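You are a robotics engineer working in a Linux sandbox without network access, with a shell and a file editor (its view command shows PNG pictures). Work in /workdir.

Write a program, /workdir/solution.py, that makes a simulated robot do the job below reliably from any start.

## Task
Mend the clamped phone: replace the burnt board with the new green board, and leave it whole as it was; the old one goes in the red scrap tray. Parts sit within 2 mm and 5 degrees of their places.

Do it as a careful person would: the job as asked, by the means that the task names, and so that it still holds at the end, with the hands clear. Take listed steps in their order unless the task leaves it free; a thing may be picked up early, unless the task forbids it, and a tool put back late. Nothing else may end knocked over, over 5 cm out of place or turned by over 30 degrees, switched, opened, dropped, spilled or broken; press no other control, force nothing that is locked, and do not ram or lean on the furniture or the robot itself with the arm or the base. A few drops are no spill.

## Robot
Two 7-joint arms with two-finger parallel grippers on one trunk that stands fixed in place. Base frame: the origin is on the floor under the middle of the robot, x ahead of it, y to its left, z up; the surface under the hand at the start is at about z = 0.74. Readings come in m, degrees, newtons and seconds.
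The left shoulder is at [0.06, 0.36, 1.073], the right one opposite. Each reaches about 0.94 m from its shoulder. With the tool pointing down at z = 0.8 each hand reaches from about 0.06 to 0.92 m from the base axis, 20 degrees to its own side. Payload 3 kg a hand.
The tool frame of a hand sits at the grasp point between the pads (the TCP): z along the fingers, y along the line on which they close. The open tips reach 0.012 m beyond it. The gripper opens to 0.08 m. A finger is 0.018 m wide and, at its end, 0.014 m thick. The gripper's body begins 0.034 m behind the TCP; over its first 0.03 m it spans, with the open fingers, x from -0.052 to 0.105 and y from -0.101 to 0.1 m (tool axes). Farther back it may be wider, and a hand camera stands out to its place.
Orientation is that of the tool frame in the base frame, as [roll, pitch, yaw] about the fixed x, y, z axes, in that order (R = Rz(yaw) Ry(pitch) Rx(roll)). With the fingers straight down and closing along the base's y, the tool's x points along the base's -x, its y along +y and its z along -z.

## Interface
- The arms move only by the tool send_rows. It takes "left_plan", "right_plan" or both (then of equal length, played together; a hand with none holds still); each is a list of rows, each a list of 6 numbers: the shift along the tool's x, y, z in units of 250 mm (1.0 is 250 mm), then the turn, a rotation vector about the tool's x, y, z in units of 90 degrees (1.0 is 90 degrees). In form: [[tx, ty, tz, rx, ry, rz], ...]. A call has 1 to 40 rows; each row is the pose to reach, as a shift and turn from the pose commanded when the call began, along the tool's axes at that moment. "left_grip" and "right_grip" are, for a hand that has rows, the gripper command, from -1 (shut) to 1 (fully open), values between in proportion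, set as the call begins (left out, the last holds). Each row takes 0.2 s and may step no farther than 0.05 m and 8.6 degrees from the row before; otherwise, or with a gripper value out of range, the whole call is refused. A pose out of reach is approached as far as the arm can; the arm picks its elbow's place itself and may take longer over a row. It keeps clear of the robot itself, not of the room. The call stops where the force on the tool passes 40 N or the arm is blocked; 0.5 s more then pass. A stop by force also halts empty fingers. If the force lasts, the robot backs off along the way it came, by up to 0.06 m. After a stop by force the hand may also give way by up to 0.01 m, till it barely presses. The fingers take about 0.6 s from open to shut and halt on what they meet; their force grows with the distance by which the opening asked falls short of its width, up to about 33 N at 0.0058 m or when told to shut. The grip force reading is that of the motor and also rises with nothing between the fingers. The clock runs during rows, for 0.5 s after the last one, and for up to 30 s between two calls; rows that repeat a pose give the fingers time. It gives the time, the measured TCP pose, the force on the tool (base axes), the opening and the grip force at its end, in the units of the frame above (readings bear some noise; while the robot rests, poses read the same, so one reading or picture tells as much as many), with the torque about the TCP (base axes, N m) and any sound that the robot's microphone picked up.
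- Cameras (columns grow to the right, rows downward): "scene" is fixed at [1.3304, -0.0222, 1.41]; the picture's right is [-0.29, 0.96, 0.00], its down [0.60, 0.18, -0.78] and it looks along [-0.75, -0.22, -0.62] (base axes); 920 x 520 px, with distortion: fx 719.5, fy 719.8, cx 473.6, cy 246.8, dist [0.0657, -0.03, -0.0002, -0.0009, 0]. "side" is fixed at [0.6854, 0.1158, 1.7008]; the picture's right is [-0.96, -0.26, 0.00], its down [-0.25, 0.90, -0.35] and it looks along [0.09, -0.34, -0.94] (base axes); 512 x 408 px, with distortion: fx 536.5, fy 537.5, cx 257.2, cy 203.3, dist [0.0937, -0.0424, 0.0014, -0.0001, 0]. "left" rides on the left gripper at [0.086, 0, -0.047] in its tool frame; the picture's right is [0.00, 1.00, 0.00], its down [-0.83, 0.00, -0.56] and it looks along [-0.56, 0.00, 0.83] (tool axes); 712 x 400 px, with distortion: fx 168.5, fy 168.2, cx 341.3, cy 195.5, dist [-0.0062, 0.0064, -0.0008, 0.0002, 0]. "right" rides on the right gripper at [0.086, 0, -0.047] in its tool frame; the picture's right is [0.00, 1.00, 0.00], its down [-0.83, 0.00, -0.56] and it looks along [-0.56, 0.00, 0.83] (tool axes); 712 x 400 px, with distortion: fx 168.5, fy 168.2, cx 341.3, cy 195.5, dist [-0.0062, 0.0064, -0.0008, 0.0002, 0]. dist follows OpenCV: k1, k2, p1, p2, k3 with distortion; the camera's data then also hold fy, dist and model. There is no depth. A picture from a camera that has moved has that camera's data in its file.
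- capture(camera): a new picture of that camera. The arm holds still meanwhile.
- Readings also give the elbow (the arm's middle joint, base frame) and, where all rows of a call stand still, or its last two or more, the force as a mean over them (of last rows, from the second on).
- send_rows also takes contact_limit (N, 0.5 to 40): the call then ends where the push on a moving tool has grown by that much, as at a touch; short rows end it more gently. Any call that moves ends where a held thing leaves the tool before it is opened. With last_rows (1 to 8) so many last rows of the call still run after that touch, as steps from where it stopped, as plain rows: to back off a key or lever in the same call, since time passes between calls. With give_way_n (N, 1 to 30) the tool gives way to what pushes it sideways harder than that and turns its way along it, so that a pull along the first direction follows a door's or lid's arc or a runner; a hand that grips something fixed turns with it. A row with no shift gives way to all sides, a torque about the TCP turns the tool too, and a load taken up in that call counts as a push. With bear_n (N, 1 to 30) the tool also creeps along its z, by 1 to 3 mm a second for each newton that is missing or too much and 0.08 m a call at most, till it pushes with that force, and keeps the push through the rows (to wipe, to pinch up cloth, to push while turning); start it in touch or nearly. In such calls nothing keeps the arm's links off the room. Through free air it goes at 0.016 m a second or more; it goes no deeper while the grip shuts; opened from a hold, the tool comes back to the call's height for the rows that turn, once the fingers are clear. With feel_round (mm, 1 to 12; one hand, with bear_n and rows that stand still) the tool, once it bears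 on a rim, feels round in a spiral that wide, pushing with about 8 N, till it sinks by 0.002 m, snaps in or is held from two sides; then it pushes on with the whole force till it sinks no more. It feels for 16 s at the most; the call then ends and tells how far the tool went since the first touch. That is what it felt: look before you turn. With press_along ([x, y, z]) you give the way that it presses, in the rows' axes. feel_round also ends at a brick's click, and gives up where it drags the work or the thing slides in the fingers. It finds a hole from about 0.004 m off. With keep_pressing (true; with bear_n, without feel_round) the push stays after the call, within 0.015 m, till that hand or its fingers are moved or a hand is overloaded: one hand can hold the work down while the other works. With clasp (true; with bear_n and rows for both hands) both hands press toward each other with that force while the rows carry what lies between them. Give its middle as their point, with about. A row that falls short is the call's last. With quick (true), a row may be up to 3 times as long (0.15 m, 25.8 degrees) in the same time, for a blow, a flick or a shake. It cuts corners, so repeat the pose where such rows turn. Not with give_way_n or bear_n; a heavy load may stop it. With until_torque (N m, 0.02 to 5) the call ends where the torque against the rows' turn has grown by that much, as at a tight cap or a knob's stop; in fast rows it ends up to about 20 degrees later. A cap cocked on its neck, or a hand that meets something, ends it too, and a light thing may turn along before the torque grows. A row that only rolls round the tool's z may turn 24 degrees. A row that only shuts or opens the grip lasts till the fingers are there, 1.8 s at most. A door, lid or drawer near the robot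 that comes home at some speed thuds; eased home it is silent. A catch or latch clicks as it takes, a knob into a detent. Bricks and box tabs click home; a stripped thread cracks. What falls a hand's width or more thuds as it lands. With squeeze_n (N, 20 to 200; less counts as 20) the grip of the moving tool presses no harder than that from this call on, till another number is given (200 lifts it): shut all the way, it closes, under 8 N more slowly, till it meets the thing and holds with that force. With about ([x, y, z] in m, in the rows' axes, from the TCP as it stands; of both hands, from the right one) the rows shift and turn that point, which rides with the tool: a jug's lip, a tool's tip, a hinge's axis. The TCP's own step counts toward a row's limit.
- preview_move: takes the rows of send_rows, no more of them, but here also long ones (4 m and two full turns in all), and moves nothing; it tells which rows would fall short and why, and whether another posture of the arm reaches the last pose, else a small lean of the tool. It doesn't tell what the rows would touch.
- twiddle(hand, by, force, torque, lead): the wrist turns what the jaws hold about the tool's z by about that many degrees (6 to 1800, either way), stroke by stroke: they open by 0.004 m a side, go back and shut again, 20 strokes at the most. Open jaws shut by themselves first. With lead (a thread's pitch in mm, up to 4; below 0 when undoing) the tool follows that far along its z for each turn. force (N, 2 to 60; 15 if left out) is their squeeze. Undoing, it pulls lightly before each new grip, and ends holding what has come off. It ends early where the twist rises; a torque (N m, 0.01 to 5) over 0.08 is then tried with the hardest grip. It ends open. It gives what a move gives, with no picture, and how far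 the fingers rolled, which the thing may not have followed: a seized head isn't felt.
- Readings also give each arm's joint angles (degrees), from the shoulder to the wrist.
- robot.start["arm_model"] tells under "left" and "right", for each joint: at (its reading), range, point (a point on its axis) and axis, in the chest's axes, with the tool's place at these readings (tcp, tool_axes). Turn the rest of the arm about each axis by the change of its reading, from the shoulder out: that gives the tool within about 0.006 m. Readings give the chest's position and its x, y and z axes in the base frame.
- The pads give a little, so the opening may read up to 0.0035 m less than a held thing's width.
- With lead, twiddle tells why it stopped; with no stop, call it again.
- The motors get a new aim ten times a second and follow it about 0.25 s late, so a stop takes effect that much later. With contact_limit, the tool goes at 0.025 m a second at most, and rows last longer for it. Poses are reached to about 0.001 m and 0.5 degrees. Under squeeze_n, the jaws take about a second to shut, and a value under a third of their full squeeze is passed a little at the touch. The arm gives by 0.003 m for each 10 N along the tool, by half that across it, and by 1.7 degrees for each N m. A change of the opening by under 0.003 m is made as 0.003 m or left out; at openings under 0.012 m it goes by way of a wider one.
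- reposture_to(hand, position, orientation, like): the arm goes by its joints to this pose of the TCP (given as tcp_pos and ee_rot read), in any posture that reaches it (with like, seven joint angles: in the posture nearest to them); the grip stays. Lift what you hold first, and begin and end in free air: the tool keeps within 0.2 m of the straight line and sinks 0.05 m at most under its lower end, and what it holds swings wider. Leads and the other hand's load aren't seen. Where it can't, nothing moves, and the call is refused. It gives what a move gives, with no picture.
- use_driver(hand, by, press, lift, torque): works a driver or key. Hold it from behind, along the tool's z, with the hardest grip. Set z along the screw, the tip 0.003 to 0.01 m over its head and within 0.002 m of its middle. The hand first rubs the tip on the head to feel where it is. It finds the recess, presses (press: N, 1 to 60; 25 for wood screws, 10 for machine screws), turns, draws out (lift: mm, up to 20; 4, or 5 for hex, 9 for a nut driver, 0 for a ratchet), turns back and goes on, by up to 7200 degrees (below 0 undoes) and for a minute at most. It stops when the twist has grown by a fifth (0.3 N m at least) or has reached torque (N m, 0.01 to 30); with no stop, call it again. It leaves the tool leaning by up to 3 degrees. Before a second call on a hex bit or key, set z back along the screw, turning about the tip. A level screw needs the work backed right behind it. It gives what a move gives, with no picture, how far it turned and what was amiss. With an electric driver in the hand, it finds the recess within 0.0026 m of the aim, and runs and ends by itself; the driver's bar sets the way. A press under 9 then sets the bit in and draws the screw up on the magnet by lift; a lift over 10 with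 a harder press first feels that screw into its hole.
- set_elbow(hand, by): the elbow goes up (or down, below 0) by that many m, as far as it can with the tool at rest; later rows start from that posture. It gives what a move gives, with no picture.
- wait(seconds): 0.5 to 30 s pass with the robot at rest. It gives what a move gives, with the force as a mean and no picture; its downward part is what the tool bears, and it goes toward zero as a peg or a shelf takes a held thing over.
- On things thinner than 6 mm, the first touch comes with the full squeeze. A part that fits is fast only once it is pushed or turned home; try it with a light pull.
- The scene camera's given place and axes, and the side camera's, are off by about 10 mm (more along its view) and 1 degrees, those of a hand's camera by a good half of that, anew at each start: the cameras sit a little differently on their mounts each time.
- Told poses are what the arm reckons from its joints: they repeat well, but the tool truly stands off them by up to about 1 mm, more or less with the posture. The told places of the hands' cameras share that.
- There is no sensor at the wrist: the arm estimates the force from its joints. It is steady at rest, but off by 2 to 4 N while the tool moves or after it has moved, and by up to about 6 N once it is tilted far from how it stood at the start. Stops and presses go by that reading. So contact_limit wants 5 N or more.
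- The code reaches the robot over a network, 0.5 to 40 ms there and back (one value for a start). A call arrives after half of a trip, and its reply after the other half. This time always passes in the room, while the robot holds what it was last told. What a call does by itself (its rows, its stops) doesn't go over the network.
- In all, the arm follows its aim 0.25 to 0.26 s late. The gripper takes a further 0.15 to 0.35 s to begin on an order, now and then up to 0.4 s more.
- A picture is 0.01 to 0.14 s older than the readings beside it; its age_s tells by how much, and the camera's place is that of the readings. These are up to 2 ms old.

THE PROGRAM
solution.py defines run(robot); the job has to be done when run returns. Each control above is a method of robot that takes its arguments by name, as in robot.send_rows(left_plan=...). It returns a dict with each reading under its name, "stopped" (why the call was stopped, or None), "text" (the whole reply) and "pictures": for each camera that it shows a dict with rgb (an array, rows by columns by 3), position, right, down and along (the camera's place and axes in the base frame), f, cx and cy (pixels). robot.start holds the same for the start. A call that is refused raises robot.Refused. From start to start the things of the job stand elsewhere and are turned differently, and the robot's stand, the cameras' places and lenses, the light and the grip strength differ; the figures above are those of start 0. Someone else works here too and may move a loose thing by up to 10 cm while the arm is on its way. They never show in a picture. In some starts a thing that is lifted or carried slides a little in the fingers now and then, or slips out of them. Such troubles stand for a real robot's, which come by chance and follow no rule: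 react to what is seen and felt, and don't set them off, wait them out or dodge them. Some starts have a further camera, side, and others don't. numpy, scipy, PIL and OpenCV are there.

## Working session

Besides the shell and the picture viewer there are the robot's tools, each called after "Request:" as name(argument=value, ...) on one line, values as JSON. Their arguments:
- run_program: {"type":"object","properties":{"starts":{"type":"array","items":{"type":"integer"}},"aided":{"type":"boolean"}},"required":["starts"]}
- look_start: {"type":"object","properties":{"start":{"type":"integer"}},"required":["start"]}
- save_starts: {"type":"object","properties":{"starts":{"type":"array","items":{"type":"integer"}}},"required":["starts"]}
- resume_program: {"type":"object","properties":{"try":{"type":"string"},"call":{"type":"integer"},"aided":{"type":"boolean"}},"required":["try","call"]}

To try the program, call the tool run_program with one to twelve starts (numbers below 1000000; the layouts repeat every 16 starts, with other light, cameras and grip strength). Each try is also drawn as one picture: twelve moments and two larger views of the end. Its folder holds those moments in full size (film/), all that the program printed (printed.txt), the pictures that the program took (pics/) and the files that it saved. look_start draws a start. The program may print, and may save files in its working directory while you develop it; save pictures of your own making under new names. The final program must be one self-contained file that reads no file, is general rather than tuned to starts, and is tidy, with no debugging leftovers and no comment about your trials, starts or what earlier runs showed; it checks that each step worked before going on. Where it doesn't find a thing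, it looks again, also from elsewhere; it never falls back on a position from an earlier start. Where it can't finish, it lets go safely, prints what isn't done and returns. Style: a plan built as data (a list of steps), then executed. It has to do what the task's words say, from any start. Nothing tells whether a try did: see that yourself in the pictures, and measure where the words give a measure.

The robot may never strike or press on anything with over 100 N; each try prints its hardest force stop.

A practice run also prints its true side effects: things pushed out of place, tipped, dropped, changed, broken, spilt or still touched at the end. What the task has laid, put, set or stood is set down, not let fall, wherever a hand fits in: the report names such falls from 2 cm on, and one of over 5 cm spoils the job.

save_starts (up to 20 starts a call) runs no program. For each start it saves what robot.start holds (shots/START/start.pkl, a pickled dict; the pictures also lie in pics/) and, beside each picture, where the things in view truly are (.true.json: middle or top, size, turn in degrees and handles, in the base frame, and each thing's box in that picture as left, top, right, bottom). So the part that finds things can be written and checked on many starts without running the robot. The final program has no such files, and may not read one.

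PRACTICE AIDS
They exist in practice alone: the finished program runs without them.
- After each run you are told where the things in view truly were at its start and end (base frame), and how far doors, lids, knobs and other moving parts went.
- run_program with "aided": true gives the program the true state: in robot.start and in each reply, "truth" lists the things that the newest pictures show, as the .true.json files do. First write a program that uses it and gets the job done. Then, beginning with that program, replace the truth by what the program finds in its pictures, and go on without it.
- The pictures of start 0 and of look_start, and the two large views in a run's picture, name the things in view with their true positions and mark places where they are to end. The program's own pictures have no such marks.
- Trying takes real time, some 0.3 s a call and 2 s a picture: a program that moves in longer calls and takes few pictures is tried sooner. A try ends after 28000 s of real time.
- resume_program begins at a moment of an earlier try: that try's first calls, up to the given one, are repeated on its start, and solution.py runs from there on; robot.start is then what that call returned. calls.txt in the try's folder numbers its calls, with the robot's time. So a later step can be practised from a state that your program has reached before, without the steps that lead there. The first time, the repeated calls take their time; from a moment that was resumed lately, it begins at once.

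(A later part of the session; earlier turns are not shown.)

```bash
cd /workdir && cat src/h_sight.py src/i_hand.py
```

```text
# ------------------------------------------------------------------ finding and measuring things

ALL_ROUND = range(0, 360, 10)
SURE = 0.5


def best(results):
    return max(results, key=lambda result: result[1], default=(None, 0.0))


def find_phone(view, near, radius, turns):
    """The phone's pose by one picture of a camera that may be a centimetre or two off its told place."""
    top = PHONE.faces[0]
    planes = [raised(near @ top.pose, z * MM) for z in (-16, -8, 0, 8, 16)]
    results = []
    for phone, _ in top.search(view, planes, radius, turns, keep=2):
        cover, _ = fit(COVER.drawing, phone @ COVER.seat, [view], spread(5, 5, 8, 1, 1, 4), (6, 4, 2.5))
        results.append(fit(PHONE.drawing, cover @ inverse(COVER.seat), [view], spread(5, 5, 5, 2, 2, 3), (1.5,) * 3))
    return best(results)


def calibrate(views, sightings, height=None):
    """Sets the camera's seat so that its sightings of the phone agree, and gives the phone's pose.

    Pictures from above can't tell the camera's height from the phone's, so the latter may be given.
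    """
    marks = lattice(-45, 45, -20, 20, PHONE.size[2], 90)
    first = levelled(sightings[0]) if height is None else at_height(levelled(sightings[0]), height)
    leeway = spread(30, 30, 30 if height is None else 0.01, 0.03, 0.03, 10)
    pixels = [view.project(place_points(pose, marks)) for view, pose in zip(views, sightings)]

    def misses(step):
        points = place_points(first @ nudge(step[:6]), marks)
        return np.concatenate([(view.project(points, view.told @ nudge(step[6:])) - seen).ravel()
                               for view, seen in zip(views, pixels)] + [0.2 * step / np.r_[leeway, MOUNT]])

    step = least_squares(misses, np.zeros(12), x_scale=MM, loss="soft_l1").x
    views[0].camera.mount = nudge(step[6:])
    return fit(PHONE.drawing, first @ nudge(step[:6]), views, leeway, (1.5,) * 3, calibrate=True)


def measure(bench, thing, guess, views, reaches=(5, 3, 2, 1.5)):
    """Fits a thing near guess and gives its pose and score; one that lies almost level is taken as level."""
    solids = bench.solids([thing]) if thing is not TRAY else []
    solids = [solid for solid in solids if thing is not COVER or solid[0][2, 3] > guess[2, 3] + 0.012]
    leeway = spread(6, 6, 6, 8, 8, 8)
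    pose, score = fit(thing.drawing, guess, views, leeway, reaches, solids)
    if not face_down(pose):
        others = [fit(thing.drawing, pose @ alias, views, leeway, (3, 2, 1.5), solids) for alias in thing.aliases]
        pose, score = best([(pose, score)] + others)
    if slope(pose) < (5 if thing is TRAY else 2):
        pose, score = fit(thing.drawing, levelled(pose), views, LYING, (1.5, 1.5), solids)
    return pose, score


def merit(bench, thing, pose, score, views):
    """How far to believe a fit: the colours must agree, better than for a like part, and it must rest on something."""
    for other in PARTS:
        if other is not thing and abs(other.size[0] - thing.size[0]) < 2 and (face_down(pose) or other.drawing is thing.drawing):
            expected = other in bench.where and distance(bench.where[other], pose) < 0.012
            if other.misfit(pose, views) < (1.05 if expected else 0.8) * thing.misfit(pose, views):
                return 0.0
    points = place_points(pose, thing.hull)
    gaps = (points[:, 2] - bench.ground(points, [thing], -0.002)) / MM
    rests = np.mean(gaps > -4 - thing.size[2]) ** 2 * (1.0 if gaps.min() < 6 else 0.6)
    return score ** 2 * max(thing.likeness(pose, views), 0.0) * rests


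def weigh(bench, thing, guess, views):
    pose, score = measure(bench, thing, guess, views)
    return pose, merit(bench, thing, pose, score, views)


def resting_planes(bench, centre):
    """Where a fallen thing's upper face may lie, in groups with a radius: level, or leaning on the phone."""
    ground = at_height(level(centre, 0), bench.vice[2, 3])
    ramps = [bench.vice @ turn("z", side) @ shift(brink * MM, 0, 0.04) @ turn("y", degrees) @ shift(0.02)
             for side, brink in ((0, 66), (90, 26), (180, 66), (270, 26)) for degrees in (30, 58)]
    near = distance(ground, bench.vice) < 0.17
    return [([raised(ground, z * MM) for z in (-3, 10, 24, 38)], 0.15), (ramps if near else [], 0.07)]


def best_sides(bench, pose):
    """The two sides, as turns in the vice's frame, from which a thing's upper face shows best."""
    normal = (inverse(bench.vice) @ pose)[:3, 2] * (-1 if face_down(pose) else 1)
    return sorted((0, 90, 180, 270), key=lambda way: way / 700 - normal @ turn("z", way)[:3, 0])[:2]


def hunt(bench, thing, views, places):
    """Matches for a thing on the given planes, either side up, with their merit; the best comes first."""
    results = []
    for face, view, (planes, radius) in product(thing.faces, views, places):
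        facing = [plane for plane in planes if (inverse(plane) @ view.pose)[2, 3] > 0.4 * distance(plane, view.pose)]
        for guess, likeness in face.search(view, facing, radius, ALL_ROUND, keep=3):
            if likeness > 0.3:
                starts = [guess] if thing is TRAY else [guess, face.settle(guess, views)]
                results += [weigh(bench, thing, start, views) for start in starts]
    return sorted(results, key=lambda result: -result[1])


def in_hand(part, hold, view):
    """The part's pose in the tool's frame, looked for at hold and where it may have slid to, with its score."""
    drawing, leeway, results = part.drawing.moved(hold), spread(6, 1.5, 6, 0.5, 8, 0.5), []
    for along, down, pitch in product((0, -6, 6), (0, 4, 8, 12), (0, -7, 7)):
        guess = view.tool @ shift(along * MM, 0, down * MM) @ turn("y", pitch)
        results.append(fit(drawing, guess, [view], leeway, (4, 2.5, 1.5, 1.5)))
        if results[-1][1] > 0.7:
            break
    tool, score = best(results)
    return inverse(view.tool) @ tool @ hold, score


# ------------------------------------------------------------------ handling parts

@dataclass(frozen=True)
class Grasp:
    """A way to pinch a part, in mm and degrees.

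    way is the hand's turn on the part, x the fingers' place along it, higher their height over the usual one,
    pitch their lean about the line on which they close, and room their distance from it before they shut.
    """
    way: float = 0
    x: float = 0
    higher: float = 0
    pitch: float = 0
    room: float = 7

    def spans(self, part):
        """The part's size along the fingers' width and between the fingers."""
        return part.size[:2] if self.way % 180 == 0 else part.size[1::-1]

    def opening(self, part):
        return (self.spans(part)[1] + 2 * self.room) * MM

    def hold(self, part, from_below):
        """The part's pose in the tool's frame."""
        tips = shift(z=part.grips[from_below] * MM) @ turn("x", 180 * from_below) @ turn("z", self.way)
        height = self.higher + 9 * abs(math.sin(math.radians(self.pitch)))
        return inverse(tips @ shift(self.x * MM, 0, height * MM) @ turn("y", self.pitch) @ shift(z=TIP * MM) @ OVER)

    @property
    def square(self):
        return self.way % 180 == 0 and abs(self.x) <= 16 and self.pitch == 0

    @property
    def awkwardness(self):
        return abs(self.x) / 4 + (7 - self.room) + abs(self.higher) + abs(self.pitch) / 15 + 12 * (not self.square)


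DEPTHS = [(0, 0), (0.6, 0)] + [(higher, pitch) for higher in (-6, -3) for pitch in (-45, -30, -15, 15, 30, 45)]
GRASPS = [Grasp(way, x, higher, pitch, room) for way, x, (higher, pitch), room
          in product((0, 180, 90, 270), (0, 8, -8, 16, -16, 28, -28, 38, -38), DEPTHS, (7, 4, 2.5))]


class Hand(Arm):
    """An arm at the bench. While it holds a part, hold is the part's pose in the tool's frame."""

    def __init__(self, robot, side, bench):
        super().__init__(robot, side)
        self.bench, self.home = bench, level((*(SHOULDERS[side] + (0.35, 0)), TABLE + 0.27), 180) @ OVER
        self.part = self.hold = self.grasp = self.view = None

    def outline(self, opening):
        points = [BODY, fingers(opening), fingers(self.opening)]
        return np.vstack(points + ([place_points(self.hold, self.part.hull)] if self.part else []))

    def travel(self, goal, opening=None, clearance=0.012):
        """Goes to the goal or, if it lies low, to above it."""
        count = math.ceil(max(1, distance(self.aim, goal) / 0.02, abs(self.spin(goal)) / 6, angle(self.aim, goal) / 6))
        points = self.outline(self.opening if opening is None else opening)
        route = self.bench.route(self.way_to(goal, count), points, clearance)
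        if distance(self.aim, route[0]) > 0.004:
            self.move(route[0])
        self.move(*route, opening=opening)

    def go_home(self):
        self.move(raised(self.aim, 0.05))
        self.travel(self.home)

    def point_level(self, tool):
        """Brings the tool to a level pose, from behind and with the camera on top."""
        behind = tool @ shift(z=-0.18)
        self.travel(behind @ turn("y", -90))
        self.move(behind, tool @ shift(z=-0.03))
        self.move(tool, pace=0.008)

    def point_down(self):
        """Backs the tool out of a level pose."""
        if slope(self.aim) > 70:
            behind = self.aim @ shift(z=-0.18)
            self.move(self.aim @ shift(z=-0.03), pace=0.008)
            self.move(behind, behind @ turn("y", -90))

    def look_at(self, place, way=0.0, back=0.03, height=0.055, opening=None):
        """A picture of a place, with the camera on the side that way names in the vice's frame."""
        tool = level(place, heading(self.bench.vice) + way) @ shift(-back, 0, height) @ OVER
        self.travel(self.drawn_in(tool), opening)
        self.view = self.look()
        return self.view

    def choose_grasp(self, part):
        """The handiest grasp for which there is room and reach, or None."""
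        pose, upright, options = self.bench.where[part], self.bench.vice @ OVER, []
        for grasp in GRASPS:
            tool = pose @ inverse(grasp.hold(part, face_down(pose)))
            fits = abs(grasp.x) + 10 < grasp.spans(part)[0] / 2 and grasp.opening(part) < 0.078
            wrist = tool @ shift(z=-0.2)
            if fits and tilt(tool) > 130 and self.stretch(wrist) < 0.82 and (grasp.pitch == 0 or slope(pose) > 10):
                options.append((grasp.awkwardness + angle(tool, upright) / 25 + slope(tool) / 8, grasp, tool))

        def has_room(grasp, tool):
            tips = np.vstack([fingers(grasp.opening(part)), fingers((grasp.spans(part)[1] + 4) * MM)])
            return (self.bench.gap(tool, tips, [part], MM) > -0.9 * MM and self.bench.gap(tool, BODY) > 0.5 * MM
                    and self.bench.gap(tool @ shift(z=-0.008), np.vstack([tips, BODY]), [part]) > 0)

        roomy = (option[1:] for option in sorted(options, key=lambda option: option[0]) if has_room(*option[1:]))
        return next((grasp for grasp, tool in islice(roomy, 30) if self.reaches(raised(tool, 0.04), tool)), None)

    def pinch(self, part, grasp):
        """Comes over the part, looks at it once more, and shuts the fingers on it."""
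        bench, first, pose = self.bench, self.view, self.bench.where[part]
        hold, opening = grasp.hold(part, face_down(pose)), grasp.opening(part)
        self.travel(pose @ inverse(hold) @ shift(z=-0.008), opening, 0.007)
        view = self.look()
        checked, score = measure(bench, part, pose, [view], (2.5, 1.5))
        if score < 0.35 or distance(checked, pose) > 0.005:
            raise Setback(f"the {part.name} has moved")
        pose, _ = measure(bench, part, pose, [first, view], (1.5, 1.5))
        pose = bench.settled(part, pose)
        tool = pose @ inverse(hold)
        on_floor = bench.gap(tool, fingers(opening), [part]) < 1.6 * MM and not bench.seated(part, pose)
        self.move(tool @ shift(z=-0.008), pace=0.015)
        self.push(tool @ shift(z=1.5 * MM * on_floor), contact_limit=10)
        sunk = difference(tool, self.pose)[2]
        if sunk > -0.002:
            if on_floor:
                self.push(tool @ shift(z=sunk - 0.2 * MM))
            self.grip(0)
            if abs(self.opening / MM - grasp.spans(part)[1] + 1) < 2.5:
                self.part, self.grasp, self.hold = part, grasp, inverse(self.pose) @ pose
                self.hold[1, 3] = hold[1, 3]
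                del bench.where[part]
                return
            self.grip(opening)
        self.push(self.aim @ shift(z=-0.015))
        raise Setback(f"the fingers missed the {part.name}")

    def lift(self):
        self.move(raised(self.aim, 0.012), pace=0.003)
        self.travel(self.aim, clearance=0.014)
        self.check_hold()

    def lost_hold(self):
        return self.part is not None and self.opening < (self.grasp.spans(self.part)[1] - 4) * MM

    def check_hold(self):
        """Makes sure that the part is still in the fingers and notes how it sits there."""
        part = self.part
        if self.lost_hold():
            raise Setback(f"the {part.name} has slipped out of the fingers")
        if self.camera.calibrated:
            self.view = self.look()
            hold, score = in_hand(part, self.hold, self.view)
            moved = place_points(hold, part.underside) - place_points(self.hold, part.underside)
            if score > 0.4 and np.linalg.norm(moved, axis=1).max() > 2.2 * MM:
                self.hold = hold

    def carry(self, pose):
        """Brings the held part over a pose."""
        self.travel(pose @ inverse(self.hold), clearance=0.014)
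        self.check_hold()

    def release(self, room=4.0):
        part = self.part
        self.bench.where[part] = self.pose @ self.hold
        self.push(at_height(self.aim, self.pose[2, 3]))
        self.grip((self.grasp.spans(part)[1] + 2 * room) * MM)
        self.part = None
        self.move(raised(self.aim, 0.016), pace=0.008)

    def laid(self, spot):
        """The poses in which the held part may lie on a spot, the one that needs the least turn first."""
        flat = spot @ shift(z=self.part.size[2] * MM) @ OVER if face_down(OVER @ self.hold) else spot
        poses = [flat @ turn("z", degrees) for degrees in (0, 180, 90, 270)]
        return sorted(poses, key=lambda pose: abs(self.spin(pose @ inverse(self.hold))))

    def lowest(self, pose):
        """The tool's pose that brings the held part as close down to a pose as there is room for."""
        tool = pose @ inverse(self.hold)
        return raised(tool, max(0.0, -self.bench.gap(tool, np.vstack([BODY + 0.002 * UP, fingers(self.opening + 0.008)]))))

    def set_down(self, *others):
        """Lays the held part on a free spot within the reach of this hand and of the others."""
        part, bench = self.part, self.bench
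        spots = (spot for spot in bench.free_spots(part) if all(hand.stretch(spot) < 0.745 for hand in (self, *others)))
        poses = (pose for spot in islice(spots, 40) for pose in self.laid(spot) if bench.floor(part, pose) is not None)
        poses = (pose for pose in poses if self.lowest(pose)[2, 3] < (pose @ inverse(self.hold))[2, 3] + 0.012)
        pose = next((pose for pose in poses if self.reaches(raised(self.lowest(pose), 0.05), self.lowest(pose))), None)
        if pose is None:
            raise Setback(f"there is no room for the {part.name}")
        self.carry(pose)
        tool = self.lowest(pose)
        self.move(raised(tool, 0.02), pace=0.015)
        self.push(raised(tool, -0.002), contact_limit=10)
        if self.pose[2, 3] > tool[2, 3] + 0.004:
            bench.taken.append(part.solid(self.pose @ self.hold))
            raise Setback(f"something lies where the {part.name} should go")
        self.release()
        bench.where[part] = bench.put[part] = pose

    def insert(self):
        """Lowers the held part into its seat, feeling round where it comes to stand on the pins."""
        tool = self.bench.seat(self.part) @ inverse(self.hold)
        self.move(self.bench.above(tool, place_points(self.hold, self.part.underside), 0.003), pace=0.006)
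        self.push(raised(tool, -0.002), pace=0.002, contact_limit=20)
        for radius in (1.5, 2.5):
            if self.pose[2, 3] - tool[2, 3] > (2.3 if self.part is COVER else 1.2) * MM and not self.lost_hold():
                spiral = [turn("z", 45 * k)[:3, 0] * radius * MM * k / 16 for k in range(1, 17)]
                self.play([shift(*step) @ self.aim for step in spiral] + [self.aim] * 2)
        self.release()

    def drag(self, part, steps=None):
        """Draws a part along under the shut fingertips: by the given steps, or else to where it can be pinched."""
        bench, pose, tips = self.bench, self.bench.where[part], fingers(0.0)
        steps = steps or bench.way_out(part, lambda goal: self.stretch(goal) < 0.76 and bench.floor(part, goal) is not None)
        if steps is None:
            raise Setback(f"the {part.name} is hemmed in")
        outward = math.degrees(math.atan2(*(pose[:2, 3] - SHOULDERS[self.side])[::-1]))
        stances = [(heading(bench.vice) + way, 0) for way in (0, 90)] + [(outward, lean) for lean in (15, 25, 35)]
        for (degrees, lean), ahead in product(stances, (0, 1)):
            tool = level(part.middle(pose) + ahead * steps[1], degrees) @ OVER @ turn("y", lean) @ shift(z=-TIP * MM)
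            tool = raised(tool, -bench.gap(tool, tips))
            path = [shift(*(1.15 * step)) @ tool for step in steps]
            clear = all(bench.gap(row, np.vstack([tips, BODY]), [part], 0.002) > -MM for row in path)
            if clear and self.reaches(raised(tool, 0.03), *path):
                break
        else:
            raise Setback(f"the fingers can't get at the {part.name}")
        self.travel(tool, 0.0)
        self.push(raised(tool, -0.016), contact_limit=6)
        bench.lose(part, shift(*steps[-1]) @ pose)
        rows = self.rows([at_height(row, self.aim[2, 3]) for row in path], 0.008)
        self.play(rows[:40], bear_n=6, press_along=(-UP @ tool[:3, :3]).tolist())
        self.aim = self.pose
        self.move(raised(self.aim, 0.02), pace=0.008)
```

```bash
cd /workdir && cat src/j_job.py
```

```text
# ------------------------------------------------------------------ the work

ROUNDS = 7
SEARCH_PLACES = ((0, 0), (0.02, 0.12), (0.15, 0.06), (-0.1, 0.05), (0, 0.25), (0.2, 0.22), (0, -0.08))
PULLS = ((3, 0), (4.5, 0), (6, 0), (6, 1.5), (6, -1.5), (7, 2.5), (7, -2.5), (8, 4), (8, -4))


class Job:
    """hand does the work; helper only lends a hand to turn a part over. shaken means that the phone needs a new look."""

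    def __init__(self, robot):
        self.robot, self.bench = robot, Bench()
        self.hand = self.helper = None
        self.shaken = False

    @property
    def latched(self):
        """Whether the cover's catch holds, by what it was last heard to do."""
        return next((sound for sound in reversed(self.hand.sounds) if sound in ("pop", "snap")), "snap") == "snap"

    # -------------------------------------------------------------- taking stock

    def find_phone_from_afar(self):
        results = []
        for name in ("scene", "side"):
            if name in self.robot.start["pictures"] and best(results)[1] < 0.8:
                picture = self.robot.capture(camera=name)["pictures"][name]
                view = View(picture, Camera(picture))
                results += PHONE.faces[0].search(view, [shift(0.6, 0, TABLE + 0.05)], 0.45, ALL_ROUND, keep=1)
        phone, likeness = best(results)
        if likeness < 0.62:
            raise Setback("the phone is not in view")
        return phone

    def survey(self):
        """Measures the phone from several sides and by touch, which also calibrates the hand's camera."""
        phone, bench = self.find_phone_from_afar(), self.bench
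        if self.hand is None:
            sides = ("right", "left") if phone[1, 3] < 0 else ("left", "right")
            self.hand, self.helper = (Hand(self.robot, side, bench) for side in sides)
        self.helper.move(self.helper.home, pace=0.04)
        hand, views, sightings = self.hand, [], []
        hand.camera.mount = np.eye(4)

        def sight(tool, radius, turns):
            hand.move(*hand.way_to(hand.drawn_in(tool, 0.77), 3), opening=0.03)
            views.append(hand.look())
            pose, score = find_phone(views[-1], phone, radius, turns)
            if score < SURE:
                raise Setback("the phone is not where it seemed to be")
            sightings.append(pose)

        sight(hand.drawn_in(phone @ shift(-0.02, 0, 0.18) @ OVER, hand.stretch(phone) - 0.1), 0.07, range(-20, 21, 5))
        phone = levelled(sightings[0])
        for degrees in (0, 60, 120, 180):
            sight(phone @ shift(z=0.125) @ turn("z", degrees) @ OVER, 0.035, (-4, 0, 4))
        phone, _ = calibrate(views, sightings)

        top = (PHONE.size[2] + TIP) * MM
        touch = phone @ shift(-0.02, 0, top) @ OVER
        hand.move(*(hand.drawn_in(pose, 0.78) for pose in hand.way_to(raised(touch, 0.07), 3)))
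        hand.move(raised(touch, 0.025))
        if not hand.push(raised(touch, -0.025), contact_limit=6) or abs(hand.pose[2, 3] - touch[2, 3]) > 0.023:
            hand.move(raised(touch, 0.07))
            raise Setback("the fingers did not meet the cover")
        sightings = [fit(PHONE.drawing, phone, [view], FREE, (1.5, 1.5))[0] for view in views]
        phone, _ = calibrate(views, sightings, hand.pose[2, 3] - top)
        hand.move(raised(hand.aim, 0.02))
        for back in (0.04, 0.0):
            hand.move(phone @ shift(-back, 0, 0.085) @ OVER)
            views.append(hand.look())
        phone, score = fit(PHONE.drawing, phone, views, FIXED_HEIGHT, (2.5, 1.5, 1.5), calibrate=True)
        if score < SURE:
            raise Setback("the pictures of the phone do not agree")

        hand.camera.calibrated = True
        bench.vice = levelled(phone)
        bench.where = {part: bench.seat(part) for part in (BURNT, SCREEN, KEYPAD, COVER)}
        for thing in (TRAY, NEW):
            bench.lose(thing, views[0].tool)
            pose, belief = best(hunt(bench, thing, views[:1], resting_planes(bench, views[0].tool[:3, 3])[:1]))
            bench.where[thing] = pose if belief > 0.3 else self.seek(thing)

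    def check_vice(self):
        """Follows the vice, with what is seated in it, in the newest picture."""
        hand, bench = self.hand, self.bench
        solids = bench.solids() + ([hand.part.solid(hand.view.tool @ hand.hold)] if hand.part else [])
        vice, score = fit(VICE.drawing, bench.vice, [hand.view], FIXED_HEIGHT, (4, 2.5, 1.5, 1.5), solids)
        if score > SURE:
            for part in filter(bench.seated, PARTS):
                bench.where[part] = vice @ inverse(bench.vice) @ bench.where[part]
            bench.vice = vice

    def locate(self, thing):
        """Looks closely at a thing where it was last seen, or else searches for it."""
        bench, views = self.bench, []
        if thing in bench.where:
            for way in best_sides(bench, bench.where[thing]):
                views.append(self.hand.look_at(bench.where[thing][:3, 3], way))
                if bench.on_phone(thing) and way == 0:
                    self.check_vice()
                pose, score = measure(bench, thing, bench.where[thing], views)
                if score > 0.65 and slope(pose) < 1:
                    break
            if score < SURE or merit(bench, thing, pose, score, views) < 0.07:
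                bench.lose(thing, bench.where[thing])
        bench.where[thing] = bench.settled(thing, pose if thing in bench.where else self.seek(thing))
        return bench.where[thing]

    def seek(self, thing):
        """Searches round where a thing went missing, then all over the bench, and checks each find from close by."""
        hand, bench = self.hand, self.bench
        places = [bench.lost[thing]] + [bench.vice @ shift(x, y) for x, y in SEARCH_PLACES]
        for place in places:
            centre, checked = at_height(place, bench.vice[2, 3])[:3, 3], []
            views = [hand.look_at(centre, way, 0.0, 0.12, 0.08) for way in (0, 90)]
            for pose, belief in hunt(bench, thing, views, resting_planes(bench, centre)):
                if belief > 0.07 and len(checked) < 2 and all(distance(pose, other) > 0.03 for other in checked):
                    checked.append(pose)
                    close = [hand.look_at(pose[:3, 3], way, 0.02, 0.07) for way in best_sides(bench, pose)]
                    plane = pose @ thing.face(pose).pose
                    pose, belief = best([weigh(bench, thing, pose, close), *hunt(bench, thing, close, [([plane], 0.03)])])
                    if belief > 0.17:
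                        return pose
        raise Setback(f"the {thing.name} is not to be seen")

    # -------------------------------------------------------------- moving parts

    def bring(self, part, arrived, deliver, goal=None):
        """Takes and delivers a part until it is seen to have arrived; one that can't be pinched is dragged first."""
        hand = self.hand
        for _ in range(ROUNDS):
            pose = self.locate(part)
            if arrived():
                return
            grasp = hand.choose_grasp(part)
            if grasp is None:
                near_goal = goal is not None and distance(goal, pose) < 0.04
                hand.drag(part, [share * (goal - pose)[:3, 3] * (1, 1, 0) for share in (0, 0.5, 1)] if near_goal else None)
                continue
            tidy = grasp.square and slope(pose) < 4
            caught = part is COVER and self.latched
            hand.pinch(part, grasp)
            if caught:
                self.unlatch()
            hand.lift()
            deliver(tidy)
        raise Setback(f"the {part.name} does not come to its place")

    def unlatch(self):
        """Pulls the cover, and rocks it if need be, too lightly to lift the vice."""
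        hand, start = self.hand, self.hand.aim
        for pull, degrees in PULLS:
            hand.push(raised(start, pull * MM) @ turn("y", degrees))
            if not self.latched:
                hand.push(raised(start, 8 * MM))
            if not self.latched:
                return
        hand.push(start)
        hand.release()
        self.bench.where[COVER] = self.bench.seat(COVER)
        raise Setback("the cover's catch holds")

    def turn_over(self):
        """Passes a part that is held by its underside to the helper, who lays it down face up."""
        giver, taker, part = self.hand, self.helper, self.hand.part
        giver.point_level(level((0.5, 0, TABLE + 0.15), 90 if giver.side == "right" else -90) @ OVER @ turn("y", 90))
        giver.check_hold()
        pose = giver.pose @ giver.hold
        grasp = max((Grasp(way, higher=-3, room=10) for way in (0, 180)), key=lambda g: (pose @ inverse(g.hold(part, False)))[2, 0])
        tool = pose @ inverse(grasp.hold(part, False))
        beside = (inverse(tool) @ giver.pose)[0, 3]
        taker.grip(grasp.opening(part))
        taker.point_level(tool @ shift(beside - math.copysign(0.023, beside)))
        taker.grip(0)
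        if taker.opening < (part.size[1] - 4) * MM:
            taker.grip(grasp.opening(part))
            raise Setback(f"the other hand missed the {part.name}")
        taker.part, taker.grasp, taker.hold = part, grasp, inverse(taker.pose) @ pose
        giver.part = None
        giver.grip(grasp.opening(part))
        giver.point_down()
        giver.go_home()
        taker.point_down()
        taker.set_down(giver)
        taker.go_home()

    def drop_in_tray(self):
        hand, bench, part = self.hand, self.bench, self.hand.part

        def bed():
            poses = hand.laid(bench.where[TRAY] @ shift(z=0.004))
            return next(pose for pose in poses if abs(pose[:3, 0] @ bench.where[TRAY][:3, 0]) > 0.9)

        hand.carry(bed())
        tray, score = fit(TRAY.drawing, bench.where[TRAY], [hand.view], FIXED_HEIGHT, solids=[part.solid(hand.pose @ hand.hold)])
        if score < SURE:
            bench.lose(TRAY, tray)
            raise Setback("the tray has moved")
        bench.where[TRAY] = tray
        pose = bed()
        tool = pose @ inverse(hand.hold)
        tool = raised(tool, 1.5 * MM - bench.gap(tool, hand.outline(hand.opening + 0.006), margin=0.002))
        hand.move(at_height(tool, hand.aim[2, 3]))
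        hand.push(tool, contact_limit=10)
        hand.release(2.5)
        bench.where[part] = pose

    # -------------------------------------------------------------- the steps

    def lay_aside(self, part):
        bench = self.bench
        self.bring(part, lambda: part in bench.put and distance(bench.where[part], bench.put[part]) < 0.025,
                   lambda tidy: self.hand.set_down())

    def scrap(self, part):
        if TRAY not in self.bench.where:
            self.locate(TRAY)
        self.bring(part, lambda: self.bench.in_tray(part),
                   lambda tidy: self.drop_in_tray() if tidy else self.hand.set_down(), self.bench.where[TRAY])

    def install(self, part):
        hand, bench = self.hand, self.bench

        def arrived():
            if bench.on_phone(part):
                self.shaken = not bench.seated(part)
            elif self.shaken:
                self.shaken = False
                for earlier in GOES_IN_AFTER[part]:
                    self.install(earlier)
                self.locate(part)
            return bench.seated(part)

        def deliver(tidy):
            if self.shaken or not tidy:
                hand.set_down()
            elif face_down(OVER @ hand.hold):
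                self.turn_over()
            else:
                hand.carry(bench.seat(part))
                self.check_vice()
                hand.insert()

        self.bring(part, arrived, deliver)

    def press_home(self, part):
        """Presses on the cover's rims until its catch snaps; where it won't, the cover comes off again."""
        hand, bench = self.hand, self.bench
        if self.shaken:
            self.install(part)
        for x in (-0.004, 0.04, -0.04):
            if not self.latched:
                tool = bench.seat(part) @ shift(x, 0, (part.size[2] + TIP) * MM) @ OVER
                hand.travel(tool, 0.038, 0.006)
                hand.move(raised(tool, 0.005))
                rest, stopped = hand.force, hand.push(raised(tool, -0.002))
                while not (self.latched or stopped) and hand.force[2] - rest[2] < 34 and hand.aim[2, 3] > tool[2, 3] - 0.03:
                    sideways = (hand.force - rest)[:2] * 0.15 * MM
                    stopped = hand.push(shift(*sideways, -0.002) @ hand.aim)
                hand.move(raised(tool, 0.015), pace=0.008)
        if not self.latched:
            self.lay_aside(part)
            raise Setback("the cover has not snapped in")
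        if not bench.seated(part, self.locate(part)):
            raise Setback("the cover does not sit flush")

    def withdraw(self):
        self.hand.go_home()

    def regroup(self):
        """After a setback: gets both hands free, and notes where a part has slipped out of them."""
        if self.bench.vice is None:
            return
        self.shaken = True
        for hand in sorted((self.hand, self.helper), key=lambda hand: hand.part is not None):
            if hand.part:
                hand.grip(0)
            if hand.lost_hold():
                self.bench.lose(hand.part, hand.pose)
                hand.part = None
            hand.point_down()
            hand.travel(hand.aim)
            if hand.part:
                hand.set_down(self.hand)
            if hand is self.helper and distance(hand.aim, hand.home) > 0.01:
                hand.go_home()


# ------------------------------------------------------------------ the plan

@dataclass
class Step:
    title: str
    action: Callable
    things: tuple = ()


PLAN = [
    Step("find the phone, the new board and the tray", Job.survey),
    Step("take the cover off", Job.lay_aside, (COVER,)),
    Step("take the keypad out", Job.lay_aside, (KEYPAD,)),
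    Step("take the screen out", Job.lay_aside, (SCREEN,)),
    Step("put the burnt board in the scrap tray", Job.scrap, (BURNT,)),
    Step("fit the new board", Job.install, (NEW,)),
    Step("fit the screen", Job.install, (SCREEN,)),
    Step("fit the keypad", Job.install, (KEYPAD,)),
    Step("put the cover on", Job.install, (COVER,)),
    Step("press the cover home", Job.press_home, (COVER,)),
    Step("take the hand away", Job.withdraw),
]
LET_GO = Step("let go and take the hand away", Job.withdraw)
ATTEMPTS = 6


def carry_out(job, step, regroup_first=False):
    for attempt in range(ATTEMPTS):
        try:
            if attempt or regroup_first:
                job.regroup()
            step.action(job, *step.things)
            print(f"Done: {step.title}")
            return True
        except (Setback, job.robot.Refused) as setback:
            print(f"Setback ({step.title}): {setback}")
    return False


def run(robot):
    job = Job(robot)
    for number, step in enumerate(PLAN):
        if not carry_out(job, step):
            if job.bench.vice is not None:
                carry_out(job, LET_GO, regroup_first=True)
            print("Not done: " + "; ".join(left.title for left in PLAN[number:]))
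            return
```

```bash
cd /workdir && cat dev/hook.py dev/v.py dev/drops.py t2.py; ls runs | tail -20
```

```text
# ---- dev instrumentation
import builtins, pickle, traceback, time as _time
Thing.__repr__ = lambda s: s.name
_log = open('log.txt', 'w'); _S = dict(n=0, job=None, truth=None, t=0, calls=0, hist=[])
def print(*a):
    builtins.print(*a, file=_log, flush=True)
    if str(a[0]).startswith(('Setback', 'Not done', 'CRASH')): builtins.print(str(a[0]).replace('Setback ', '')[:90])
def _v(a, b):
    d = difference(a, b); return ' '.join(f'{x:.1f}' for x in np.r_[d[:3] * 1000, np.degrees(d[3:])])
def _p(p): return 'None' if p is None else f'[{p[0,3]*1000:.1f} {p[1,3]*1000:.1f} {p[2,3]*1000:.1f} h{heading(p):.1f} t{tilt(p):.1f}]'
_NAMES = {'front cover': 'front cover', 'keypad': 'keypad', 'screen': 'small screen', 'burnt board': 'burnt board', 'new board': 'new green board', 'scrap tray': 'red scrap tray'}
def _truth(thing):
    for t in _S['truth'] or []:
        if t['name'] == _NAMES[thing.name]: return f"TRUE {t['centre']} foot {t['foot_top_z']} h{(t['yaw']+90)%360-180:.0f} t{t['tilt']}"
    return ''
class _Robot:
    def __init__(s, r): s.r = r; s.start = r.start; s.Refused = r.Refused
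    def __getattr__(s, name):
        def call(**kw):
            reply = getattr(s.r, name)(**kw); _S['calls'] += 1
            if name == 'capture': _S['truth'] = reply.get('truth')
            if name == 'preview_move' and 'fall short' in reply['text']: print('     preview', reply['text'][:150].replace('\n', ' '))
            _S['t'] = reply.get('time', _S['t']); _S['heard'] = reply.get('heard')
            return reply
        return call
def _wrap(owner, name, after, before=None):
    old = owner[name] if isinstance(owner, dict) else getattr(owner, name)
    def new(*a, **k):
        if before: before(*a, **k)
        r = old(*a, **k)
        if after: after(r, *a, **k)
        return r
    if isinstance(owner, dict): owner[name] = new
    else: setattr(owner, name, new)
def _look(v, arm):
    _S['n'] += 1; job = _S['job']; v.name = f"v{_S['n']:03d}"
    st = dict(picture=v.picture, tool=v.tool, opening=v.opening, mount=arm.camera.mount, grey=arm.camera.grey, truth=_S['truth'],
              part=arm.part and arm.part.name, hold=arm.hold, vice=job.bench.vice,
              where={k.name: p for k, p in job.bench.where.items()})
    pickle.dump(st, open(v.name + '.pkl', 'wb')); print(f"  look {v.name} call {_S['calls']} t {_S['t']}", _p(v.tool))
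_wrap(Arm, 'look', _look)
_wrap(Arm, 'play', lambda r, arm, poses, opening=None, **k: print(f"    play {arm.side[0]} {len(poses)} to", _p(poses[-1]), 'e', _v(poses[-1], arm.pose), 'F', arm.force, 'w', arm.opening, r or '', _S['heard'] or ''))
_g = globals()
_wrap(_g, 'find_phone', lambda r, *a: print('  find_phone', _p(r[0]), round(r[1], 2)))
_wrap(Job, 'find_phone_from_afar', lambda r, job: print('  afar', _p(r)))
_wrap(_g, 'calibrate', lambda r, views, *a: print('  calibrate', _p(r[0]), round(r[1], 2), 'mount', _v(np.eye(4), views[0].camera.mount)))
_wrap(_g, 'in_hand', lambda r, part, hold, view: print('  in_hand', part.name, _v(hold, r[0]), round(r[1], 2), _p(view.tool @ r[0]), _truth(part)))
def _hunted(r, bench, thing, *a):
    _S['quiet'] = False; seen = []
    for p, m in r:
        if len(seen) < 3 and all(distance(p, o) > .004 or angle(p, o) > 8 for o, _ in seen): seen.append((p, m))
    print('  hunt', thing.name, *[f'{_p(p)} {m:.2f}' for p, m in seen], _truth(thing))
_wrap(_g, 'hunt', _hunted, lambda *a: _S.update(quiet=True))
_wrap(_g, 'measure', lambda r, bench, thing, guess, views, *a: _S.get('quiet') or print('   measure', thing.name, len(views), _p(r[0]), round(r[1], 2), 'm', round(merit(bench, thing, *r, views), 2), 'seat ' + _v(bench.seat(thing), r[0]) if distance(bench.seat(thing), r[0]) < .02 else '', _truth(thing)))
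_wrap(Job, 'check_vice', lambda r, job: print('  vice', _p(job.bench.vice)))
_wrap(Job, '__init__', lambda r, job, robot: _S.update(job=job))
_wrap(Hand, 'choose_grasp', lambda r, hand, part: print(' GRASP', part.name, r))
_wrap(Hand, 'drag', None, lambda hand, part, steps=None: print(' DRAG', part.name, 'to goal' if steps else ''))
_wrap(Bench, 'way_out', lambda r, *a: print('  way_out', r and [tuple(int(round(x * 100)) for x in s[:2]) for s in r[2::3] + r[-1:]]))
for _o, _n in ((Job, 'seek'), (Job, 'turn_over'), (Job, 'regroup'), (Hand, 'set_down'), (Hand, 'insert')):
    _wrap(_o, _n, None, lambda *a, n=_n: print(' ' + n.upper()))
_run = run
def run(robot):
    t = _time.time()
    try: _run(_Robot(robot))
    except Exception: print('CRASH ' + traceback.format_exc()[-80:]); print(traceback.format_exc())
    print('real', round(_time.time() - t), 'cpu', round(_time.process_time()))
import pickle, glob, json, sys, os
for _f in sorted(glob.glob('/workdir/src/[a-e]_*.py')): exec(open(_f).read())
np.set_printoptions(suppress=True,precision=2,linewidth=150)
def loadv(f,cam):
    d=pickle.load(open(f,'rb')); v=View(d,cam,frame(d['R'],d['tcp']),d['w']); v.name=os.path.basename(f)[:-4]; v.truth=d.get('truth'); return v
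def startcam(n,c='right'):
    return Camera(pickle.load(open(f'/workdir/shots/{n}/start.pkl','rb'))['pictures'][c])
def show(p): return f'{p[:3,3]*1000} h{heading(p):.2f} t{tilt(p):.2f}'
def panel(v,pose,hx=68,hy=32,res=0.1,z=0,drawing=None):
    X,Y=np.meshgrid(np.arange(-hx,hx,res),np.arange(hy,-hy,-res))
    uv=v.project(place_points(pose,np.stack([X,Y,np.full_like(X,z)],-1)*MM)).astype(np.float32)
    im=cv2.remap(v.rgb,uv,None,cv2.INTER_CUBIC); im=np.ascontiguousarray((np.clip(im/1.7,0,1)**0.8*255).astype(np.uint8)[:,:,::-1])
    for k in range(-300,301,10):
        x=int(round((k+hx)/res)); y=int(round((hy-k)/res))
        cv2.putText(im,str(k),(x-10,14),0,0.4,(0,255,255),1); cv2.putText(im,str(k),(2,y+4),0,0.4,(0,255,255),1)
        for j in range(-300,301,10): cv2.circle(im,(x,int(round((hy-j)/res))),1,(0,0,255),-1)
    return im
def cam0():
    cam=startcam(0); cam.mount=np.load('/workdir/dev/mount0.npy'); return cam
def k0(cam,pat): return [loadv(f,cam) for f in sorted(glob.glob('/workdir/runs/012_start0/k_'+pat+'.pkl'))]
def gauge(name,outline,z,ch,look,pose,vs,when=FACE,reach=3,freez=True):
    off=0;dz=0
    out=[]
    for fz in ((False,True) if freez else (False,)):
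      off=0;dz=0
      for it in range(4):
        def E(o,d): return edges((outline[0]+o*outline[1],outline[1]),z+d,ch,look,when)
        A=[];b=[];w=[]
        for v in vs:
            m=match(v,E(off,dz),pose,reach if it<2 else 1.5)
            if not m: continue
            r=m.misses(pose,v.camera.mount); p0=m.edges.point.copy()
            m.edges.point=p0+m.edges.out*1e-4; r1=m.misses(pose,v.camera.mount)
            m.edges.point=p0+UP*1e-4; r2=m.misses(pose,v.camera.mount)
            A.append(np.c_[r1-r,r2-r]*10); b.append(r); w.append(m.strength)
        if not A: print(name,'unseen'); return
        A=np.vstack(A);b=np.concatenate(b);w=np.concatenate(w); x=np.zeros(2)
        for k in range(5):
            ww=w/(1+((b+A@x)/(1.0 if it<2 else .5))**2); x=-np.linalg.solve(A.T@(ww[:,None]*A)+np.diag([1e-3,0.3 if fz else 1e9]),A.T@(ww*b))
        off+=x[0];dz+=x[1]
      base=np.mean(np.einsum('ij,ij->i',outline[0],outline[1]))
      out.append(f'at {base+off:6.2f} z {z+dz:6.2f} rms {np.sqrt((w*(b+A@x)**2).sum()/(w.sum()+1e-9)):.2f} s {w.mean():.2f} n {len(w)}')
    print(f'{name:14s}',' | '.join(out))
def mrect(name,x0,x1,h,z,ch,look,pose,vs,c=3,**kw):
    gauge(name+' x0',line((x0,-h+c),(x0,h-c),(-1,0)),z,ch,look,pose,vs,**kw)
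    gauge(name+' x1',line((x1,-h+c),(x1,h-c),(1,0)),z,ch,look,pose,vs,**kw)
    gauge(name+' y',joined([line((x0+c,s*h),(x1-c,s*h),(0,s)) for s in (-1,1)]),z,ch,look,pose,vs,**kw)
def overlay(v,items,crop=None,sc=2):
    im=cv2.resize((np.clip(v.rgb/1.7,0,1)**0.8*255).astype(np.uint8)[:,:,::-1],None,fx=sc,fy=sc,interpolation=cv2.INTER_CUBIC)
    for drawing,pose,*sol in items:
        m=match(v,drawing,pose,1.5,*sol)
        if not m: continue
        px=v.project(place_points(pose,m.edges.point)); r=m.misses(pose,v.camera.mount)
        for p,e,s in zip(px,r,m.strength):
            cv2.circle(im,tuple(np.round(((p+.5)*sc-.5)*4).astype(int)),4,(0,255,0) if s>.5 and abs(e)<.8 else (0,0,255),-1,cv2.LINE_AA,2)
    if crop: im=im[crop[1]*sc:crop[3]*sc,crop[0]*sc:crop[2]*sc]
    im=np.ascontiguousarray(im); cv2.putText(im,getattr(v,'name',''),(4,14),0,.5,(0,255,255),1); return im
def grid(ims,cols,out='/workdir/v.png'):
    ims=list(ims)
    while len(ims)%cols: ims.append(np.zeros_like(ims[0]))
    cv2.imwrite(out,np.vstack([np.hstack(ims[i:i+cols]) for i in range(0,len(ims),cols)]))
def dstr(a,b):
    d=difference(a,b); return ' '.join(f'{x:5.1f}' for x in np.r_[d[:3]*1000,np.degrees(d[3:])])
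RUNS={**{n:f'/workdir/runs/007_start{n}' for n in (1,2,3,4)},**{n:f'/workdir/runs/008_start{n}' for n in (5,6,7,8,9,10,11,12,13,14,15)}}
for _f in sorted(glob.glob('/workdir/src/[f-i]_*.py')): exec(open(_f).read())
THINGS={t.name:t for t in PARTS+(TRAY,)}
def lv(run,n):
    d=pickle.load(open(glob.glob(f'/workdir/runs/{run}*/v{n:03d}.pkl')[0],'rb')); cam=Camera.__new__(Camera); cam.mount=d['mount']; cam.grey=d['grey']
    v=View(d['picture'],cam,d['tool'],d['opening']); v.name=f'{run} v{n}'; v.d=d; v.truth=d['truth']
    if d['vice'] is not None:
        v.bench=Bench(); v.bench.vice=d['vice']; v.bench.where={THINGS[k]:p for k,p in d['where'].items()}
    return v
Thing.__repr__=lambda s:s.name

# ---- dev: drop every part once and photograph it
import zlib
_rng = np.random.default_rng(int(_time.time()*1000) % 2**31)
def _drop(job, part, goal):
    arm, bench = job.arm, job.bench
    try:
        job.locate(part); job.take(part)
    except Setback as e:
        print('skip', part.name, e); job.regroup(); return
    seat = bench.seat(part)
    a, b = (seat, bench.vice @ shift(*goal)) if part is not NEW else (arm.aim @ job.hold, seat)
    b = frame(seat[:3, :3], b[:3, 3])
    if part in (COVER, KEYPAD, SCREEN) and _rng.random() < 0.5:
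        a, b = b, a
        job.travel(between(a, b, 0.2) @ inverse(job.hold), clearance=0.014)
    L = np.linalg.norm((a[:3, 3] - b[:3, 3])[:2])
    d = _rng.uniform(0.02, 0.055) if _rng.random() < 0.75 else _rng.uniform(0, min(L, 0.2))
    if part is BURNT and _rng.random() < 0.5: d = _rng.uniform(0.06, 0.2)
    inward = distance(b, seat) < 1e-6
    share = (1 - d / L - 0.015 / L) if inward else (d / L - 0.015 / L)
    share = float(np.clip(share, 0, 0.98))
    hold = job.hold
    job.travel(at_height(between(a, b, share), seat[2, 3] + (0.0 if inward else 0.0)) @ inverse(hold), clearance=0.014)
    z = max(arm.aim[2, 3], bench.above(seat @ inverse(hold), job.outline(arm.opening), 0.014)[2, 3])
    arm.move(at_height(arm.aim, z))
    way = (b[:3, 3] - a[:3, 3]) * (1, 1, 0) / L
    rows = [shift(*(way * 0.02 * k)) @ arm.aim for k in (1, 2, 3)]
    rows = [arm.drawn_in(r, 0.795) for r in rows]
    arm.play(rows + [rows[-1]], 0.07)
    job.part = None
    lost = arm.pose @ hold
    print('DROP', part.name, 'd', round(d, 3), 'inward', inward)
    centre = np.array([*lost[:2, 3], bench.vice[2, 3]])
    n0 = _S['n'] + 1
    job.look_at(centre, 0.0, 0.12); job.look_at(centre + (-0.06, 0, 0), 0.06, 0.1)
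    t = [t for t in _S['truth'] if t['name'] == _NAMES[part.name]]
    print('SAMPLE', part.name, n0, _truth(part))
    if t:
        t = t[0]; c = np.array(t['centre'])
        job.look_at(c); job.look_at(c, 0.07, 0.045)
        P = level((c[0], c[1], t['foot_top_z'][1] - part.size[2] * MM), t['yaw'] - 90)
        if distance(P, seat) > 0.03: bench.where[part] = P
PLAN[1:] = [Step('drop', lambda job, p=p, g=g: _drop(job, p, g)) for p, g in (
    (COVER, (0.21, 0.14, 0)), (KEYPAD, (0.15, 0.12, 0)), (SCREEN, (0.1, 0.09, 0)), (BURNT, (0, 0.205, 0)), (NEW, None))]
ATTEMPTS = 1
exec(open('/workdir/dev/v.py').read())
import time
v=lv('024_start27',30); b=v.bench; print(b.where.keys())
st=lambda g: np.linalg.norm(g[:2,3]-SHOULDERS['right'])
for part,pose in ((NEW,level((.775,-.204,.755),90)@turn('x',-23)),(NEW,level((.752,-.204,.748),90)),(KEYPAD,level((.79,.02,.74),90)),(KEYPAD,pickle.load(open('/tmp/true_018_start0_18.pkl','rb')))):
    old=dict(b.where); b.where[part]=pose; t=time.time()
    r=b.way_out(part,lambda g: st(g)<.76 and b.floor(part,g) is not None)
    print(part.name,round(time.time()-t,1),r and [tuple(int(round(x*100)) for x in s[:2]) for s in r]); b.where=old
018_start1
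018_start3
019_start3
020_start3
021_start17
021_start18
021_start20
021_start3
021_start7
021_start9
022_start17
022_start18
022_start3
023_start3
023_start5
024_start11
024_start17
024_start27
024_start5
024_start6
```

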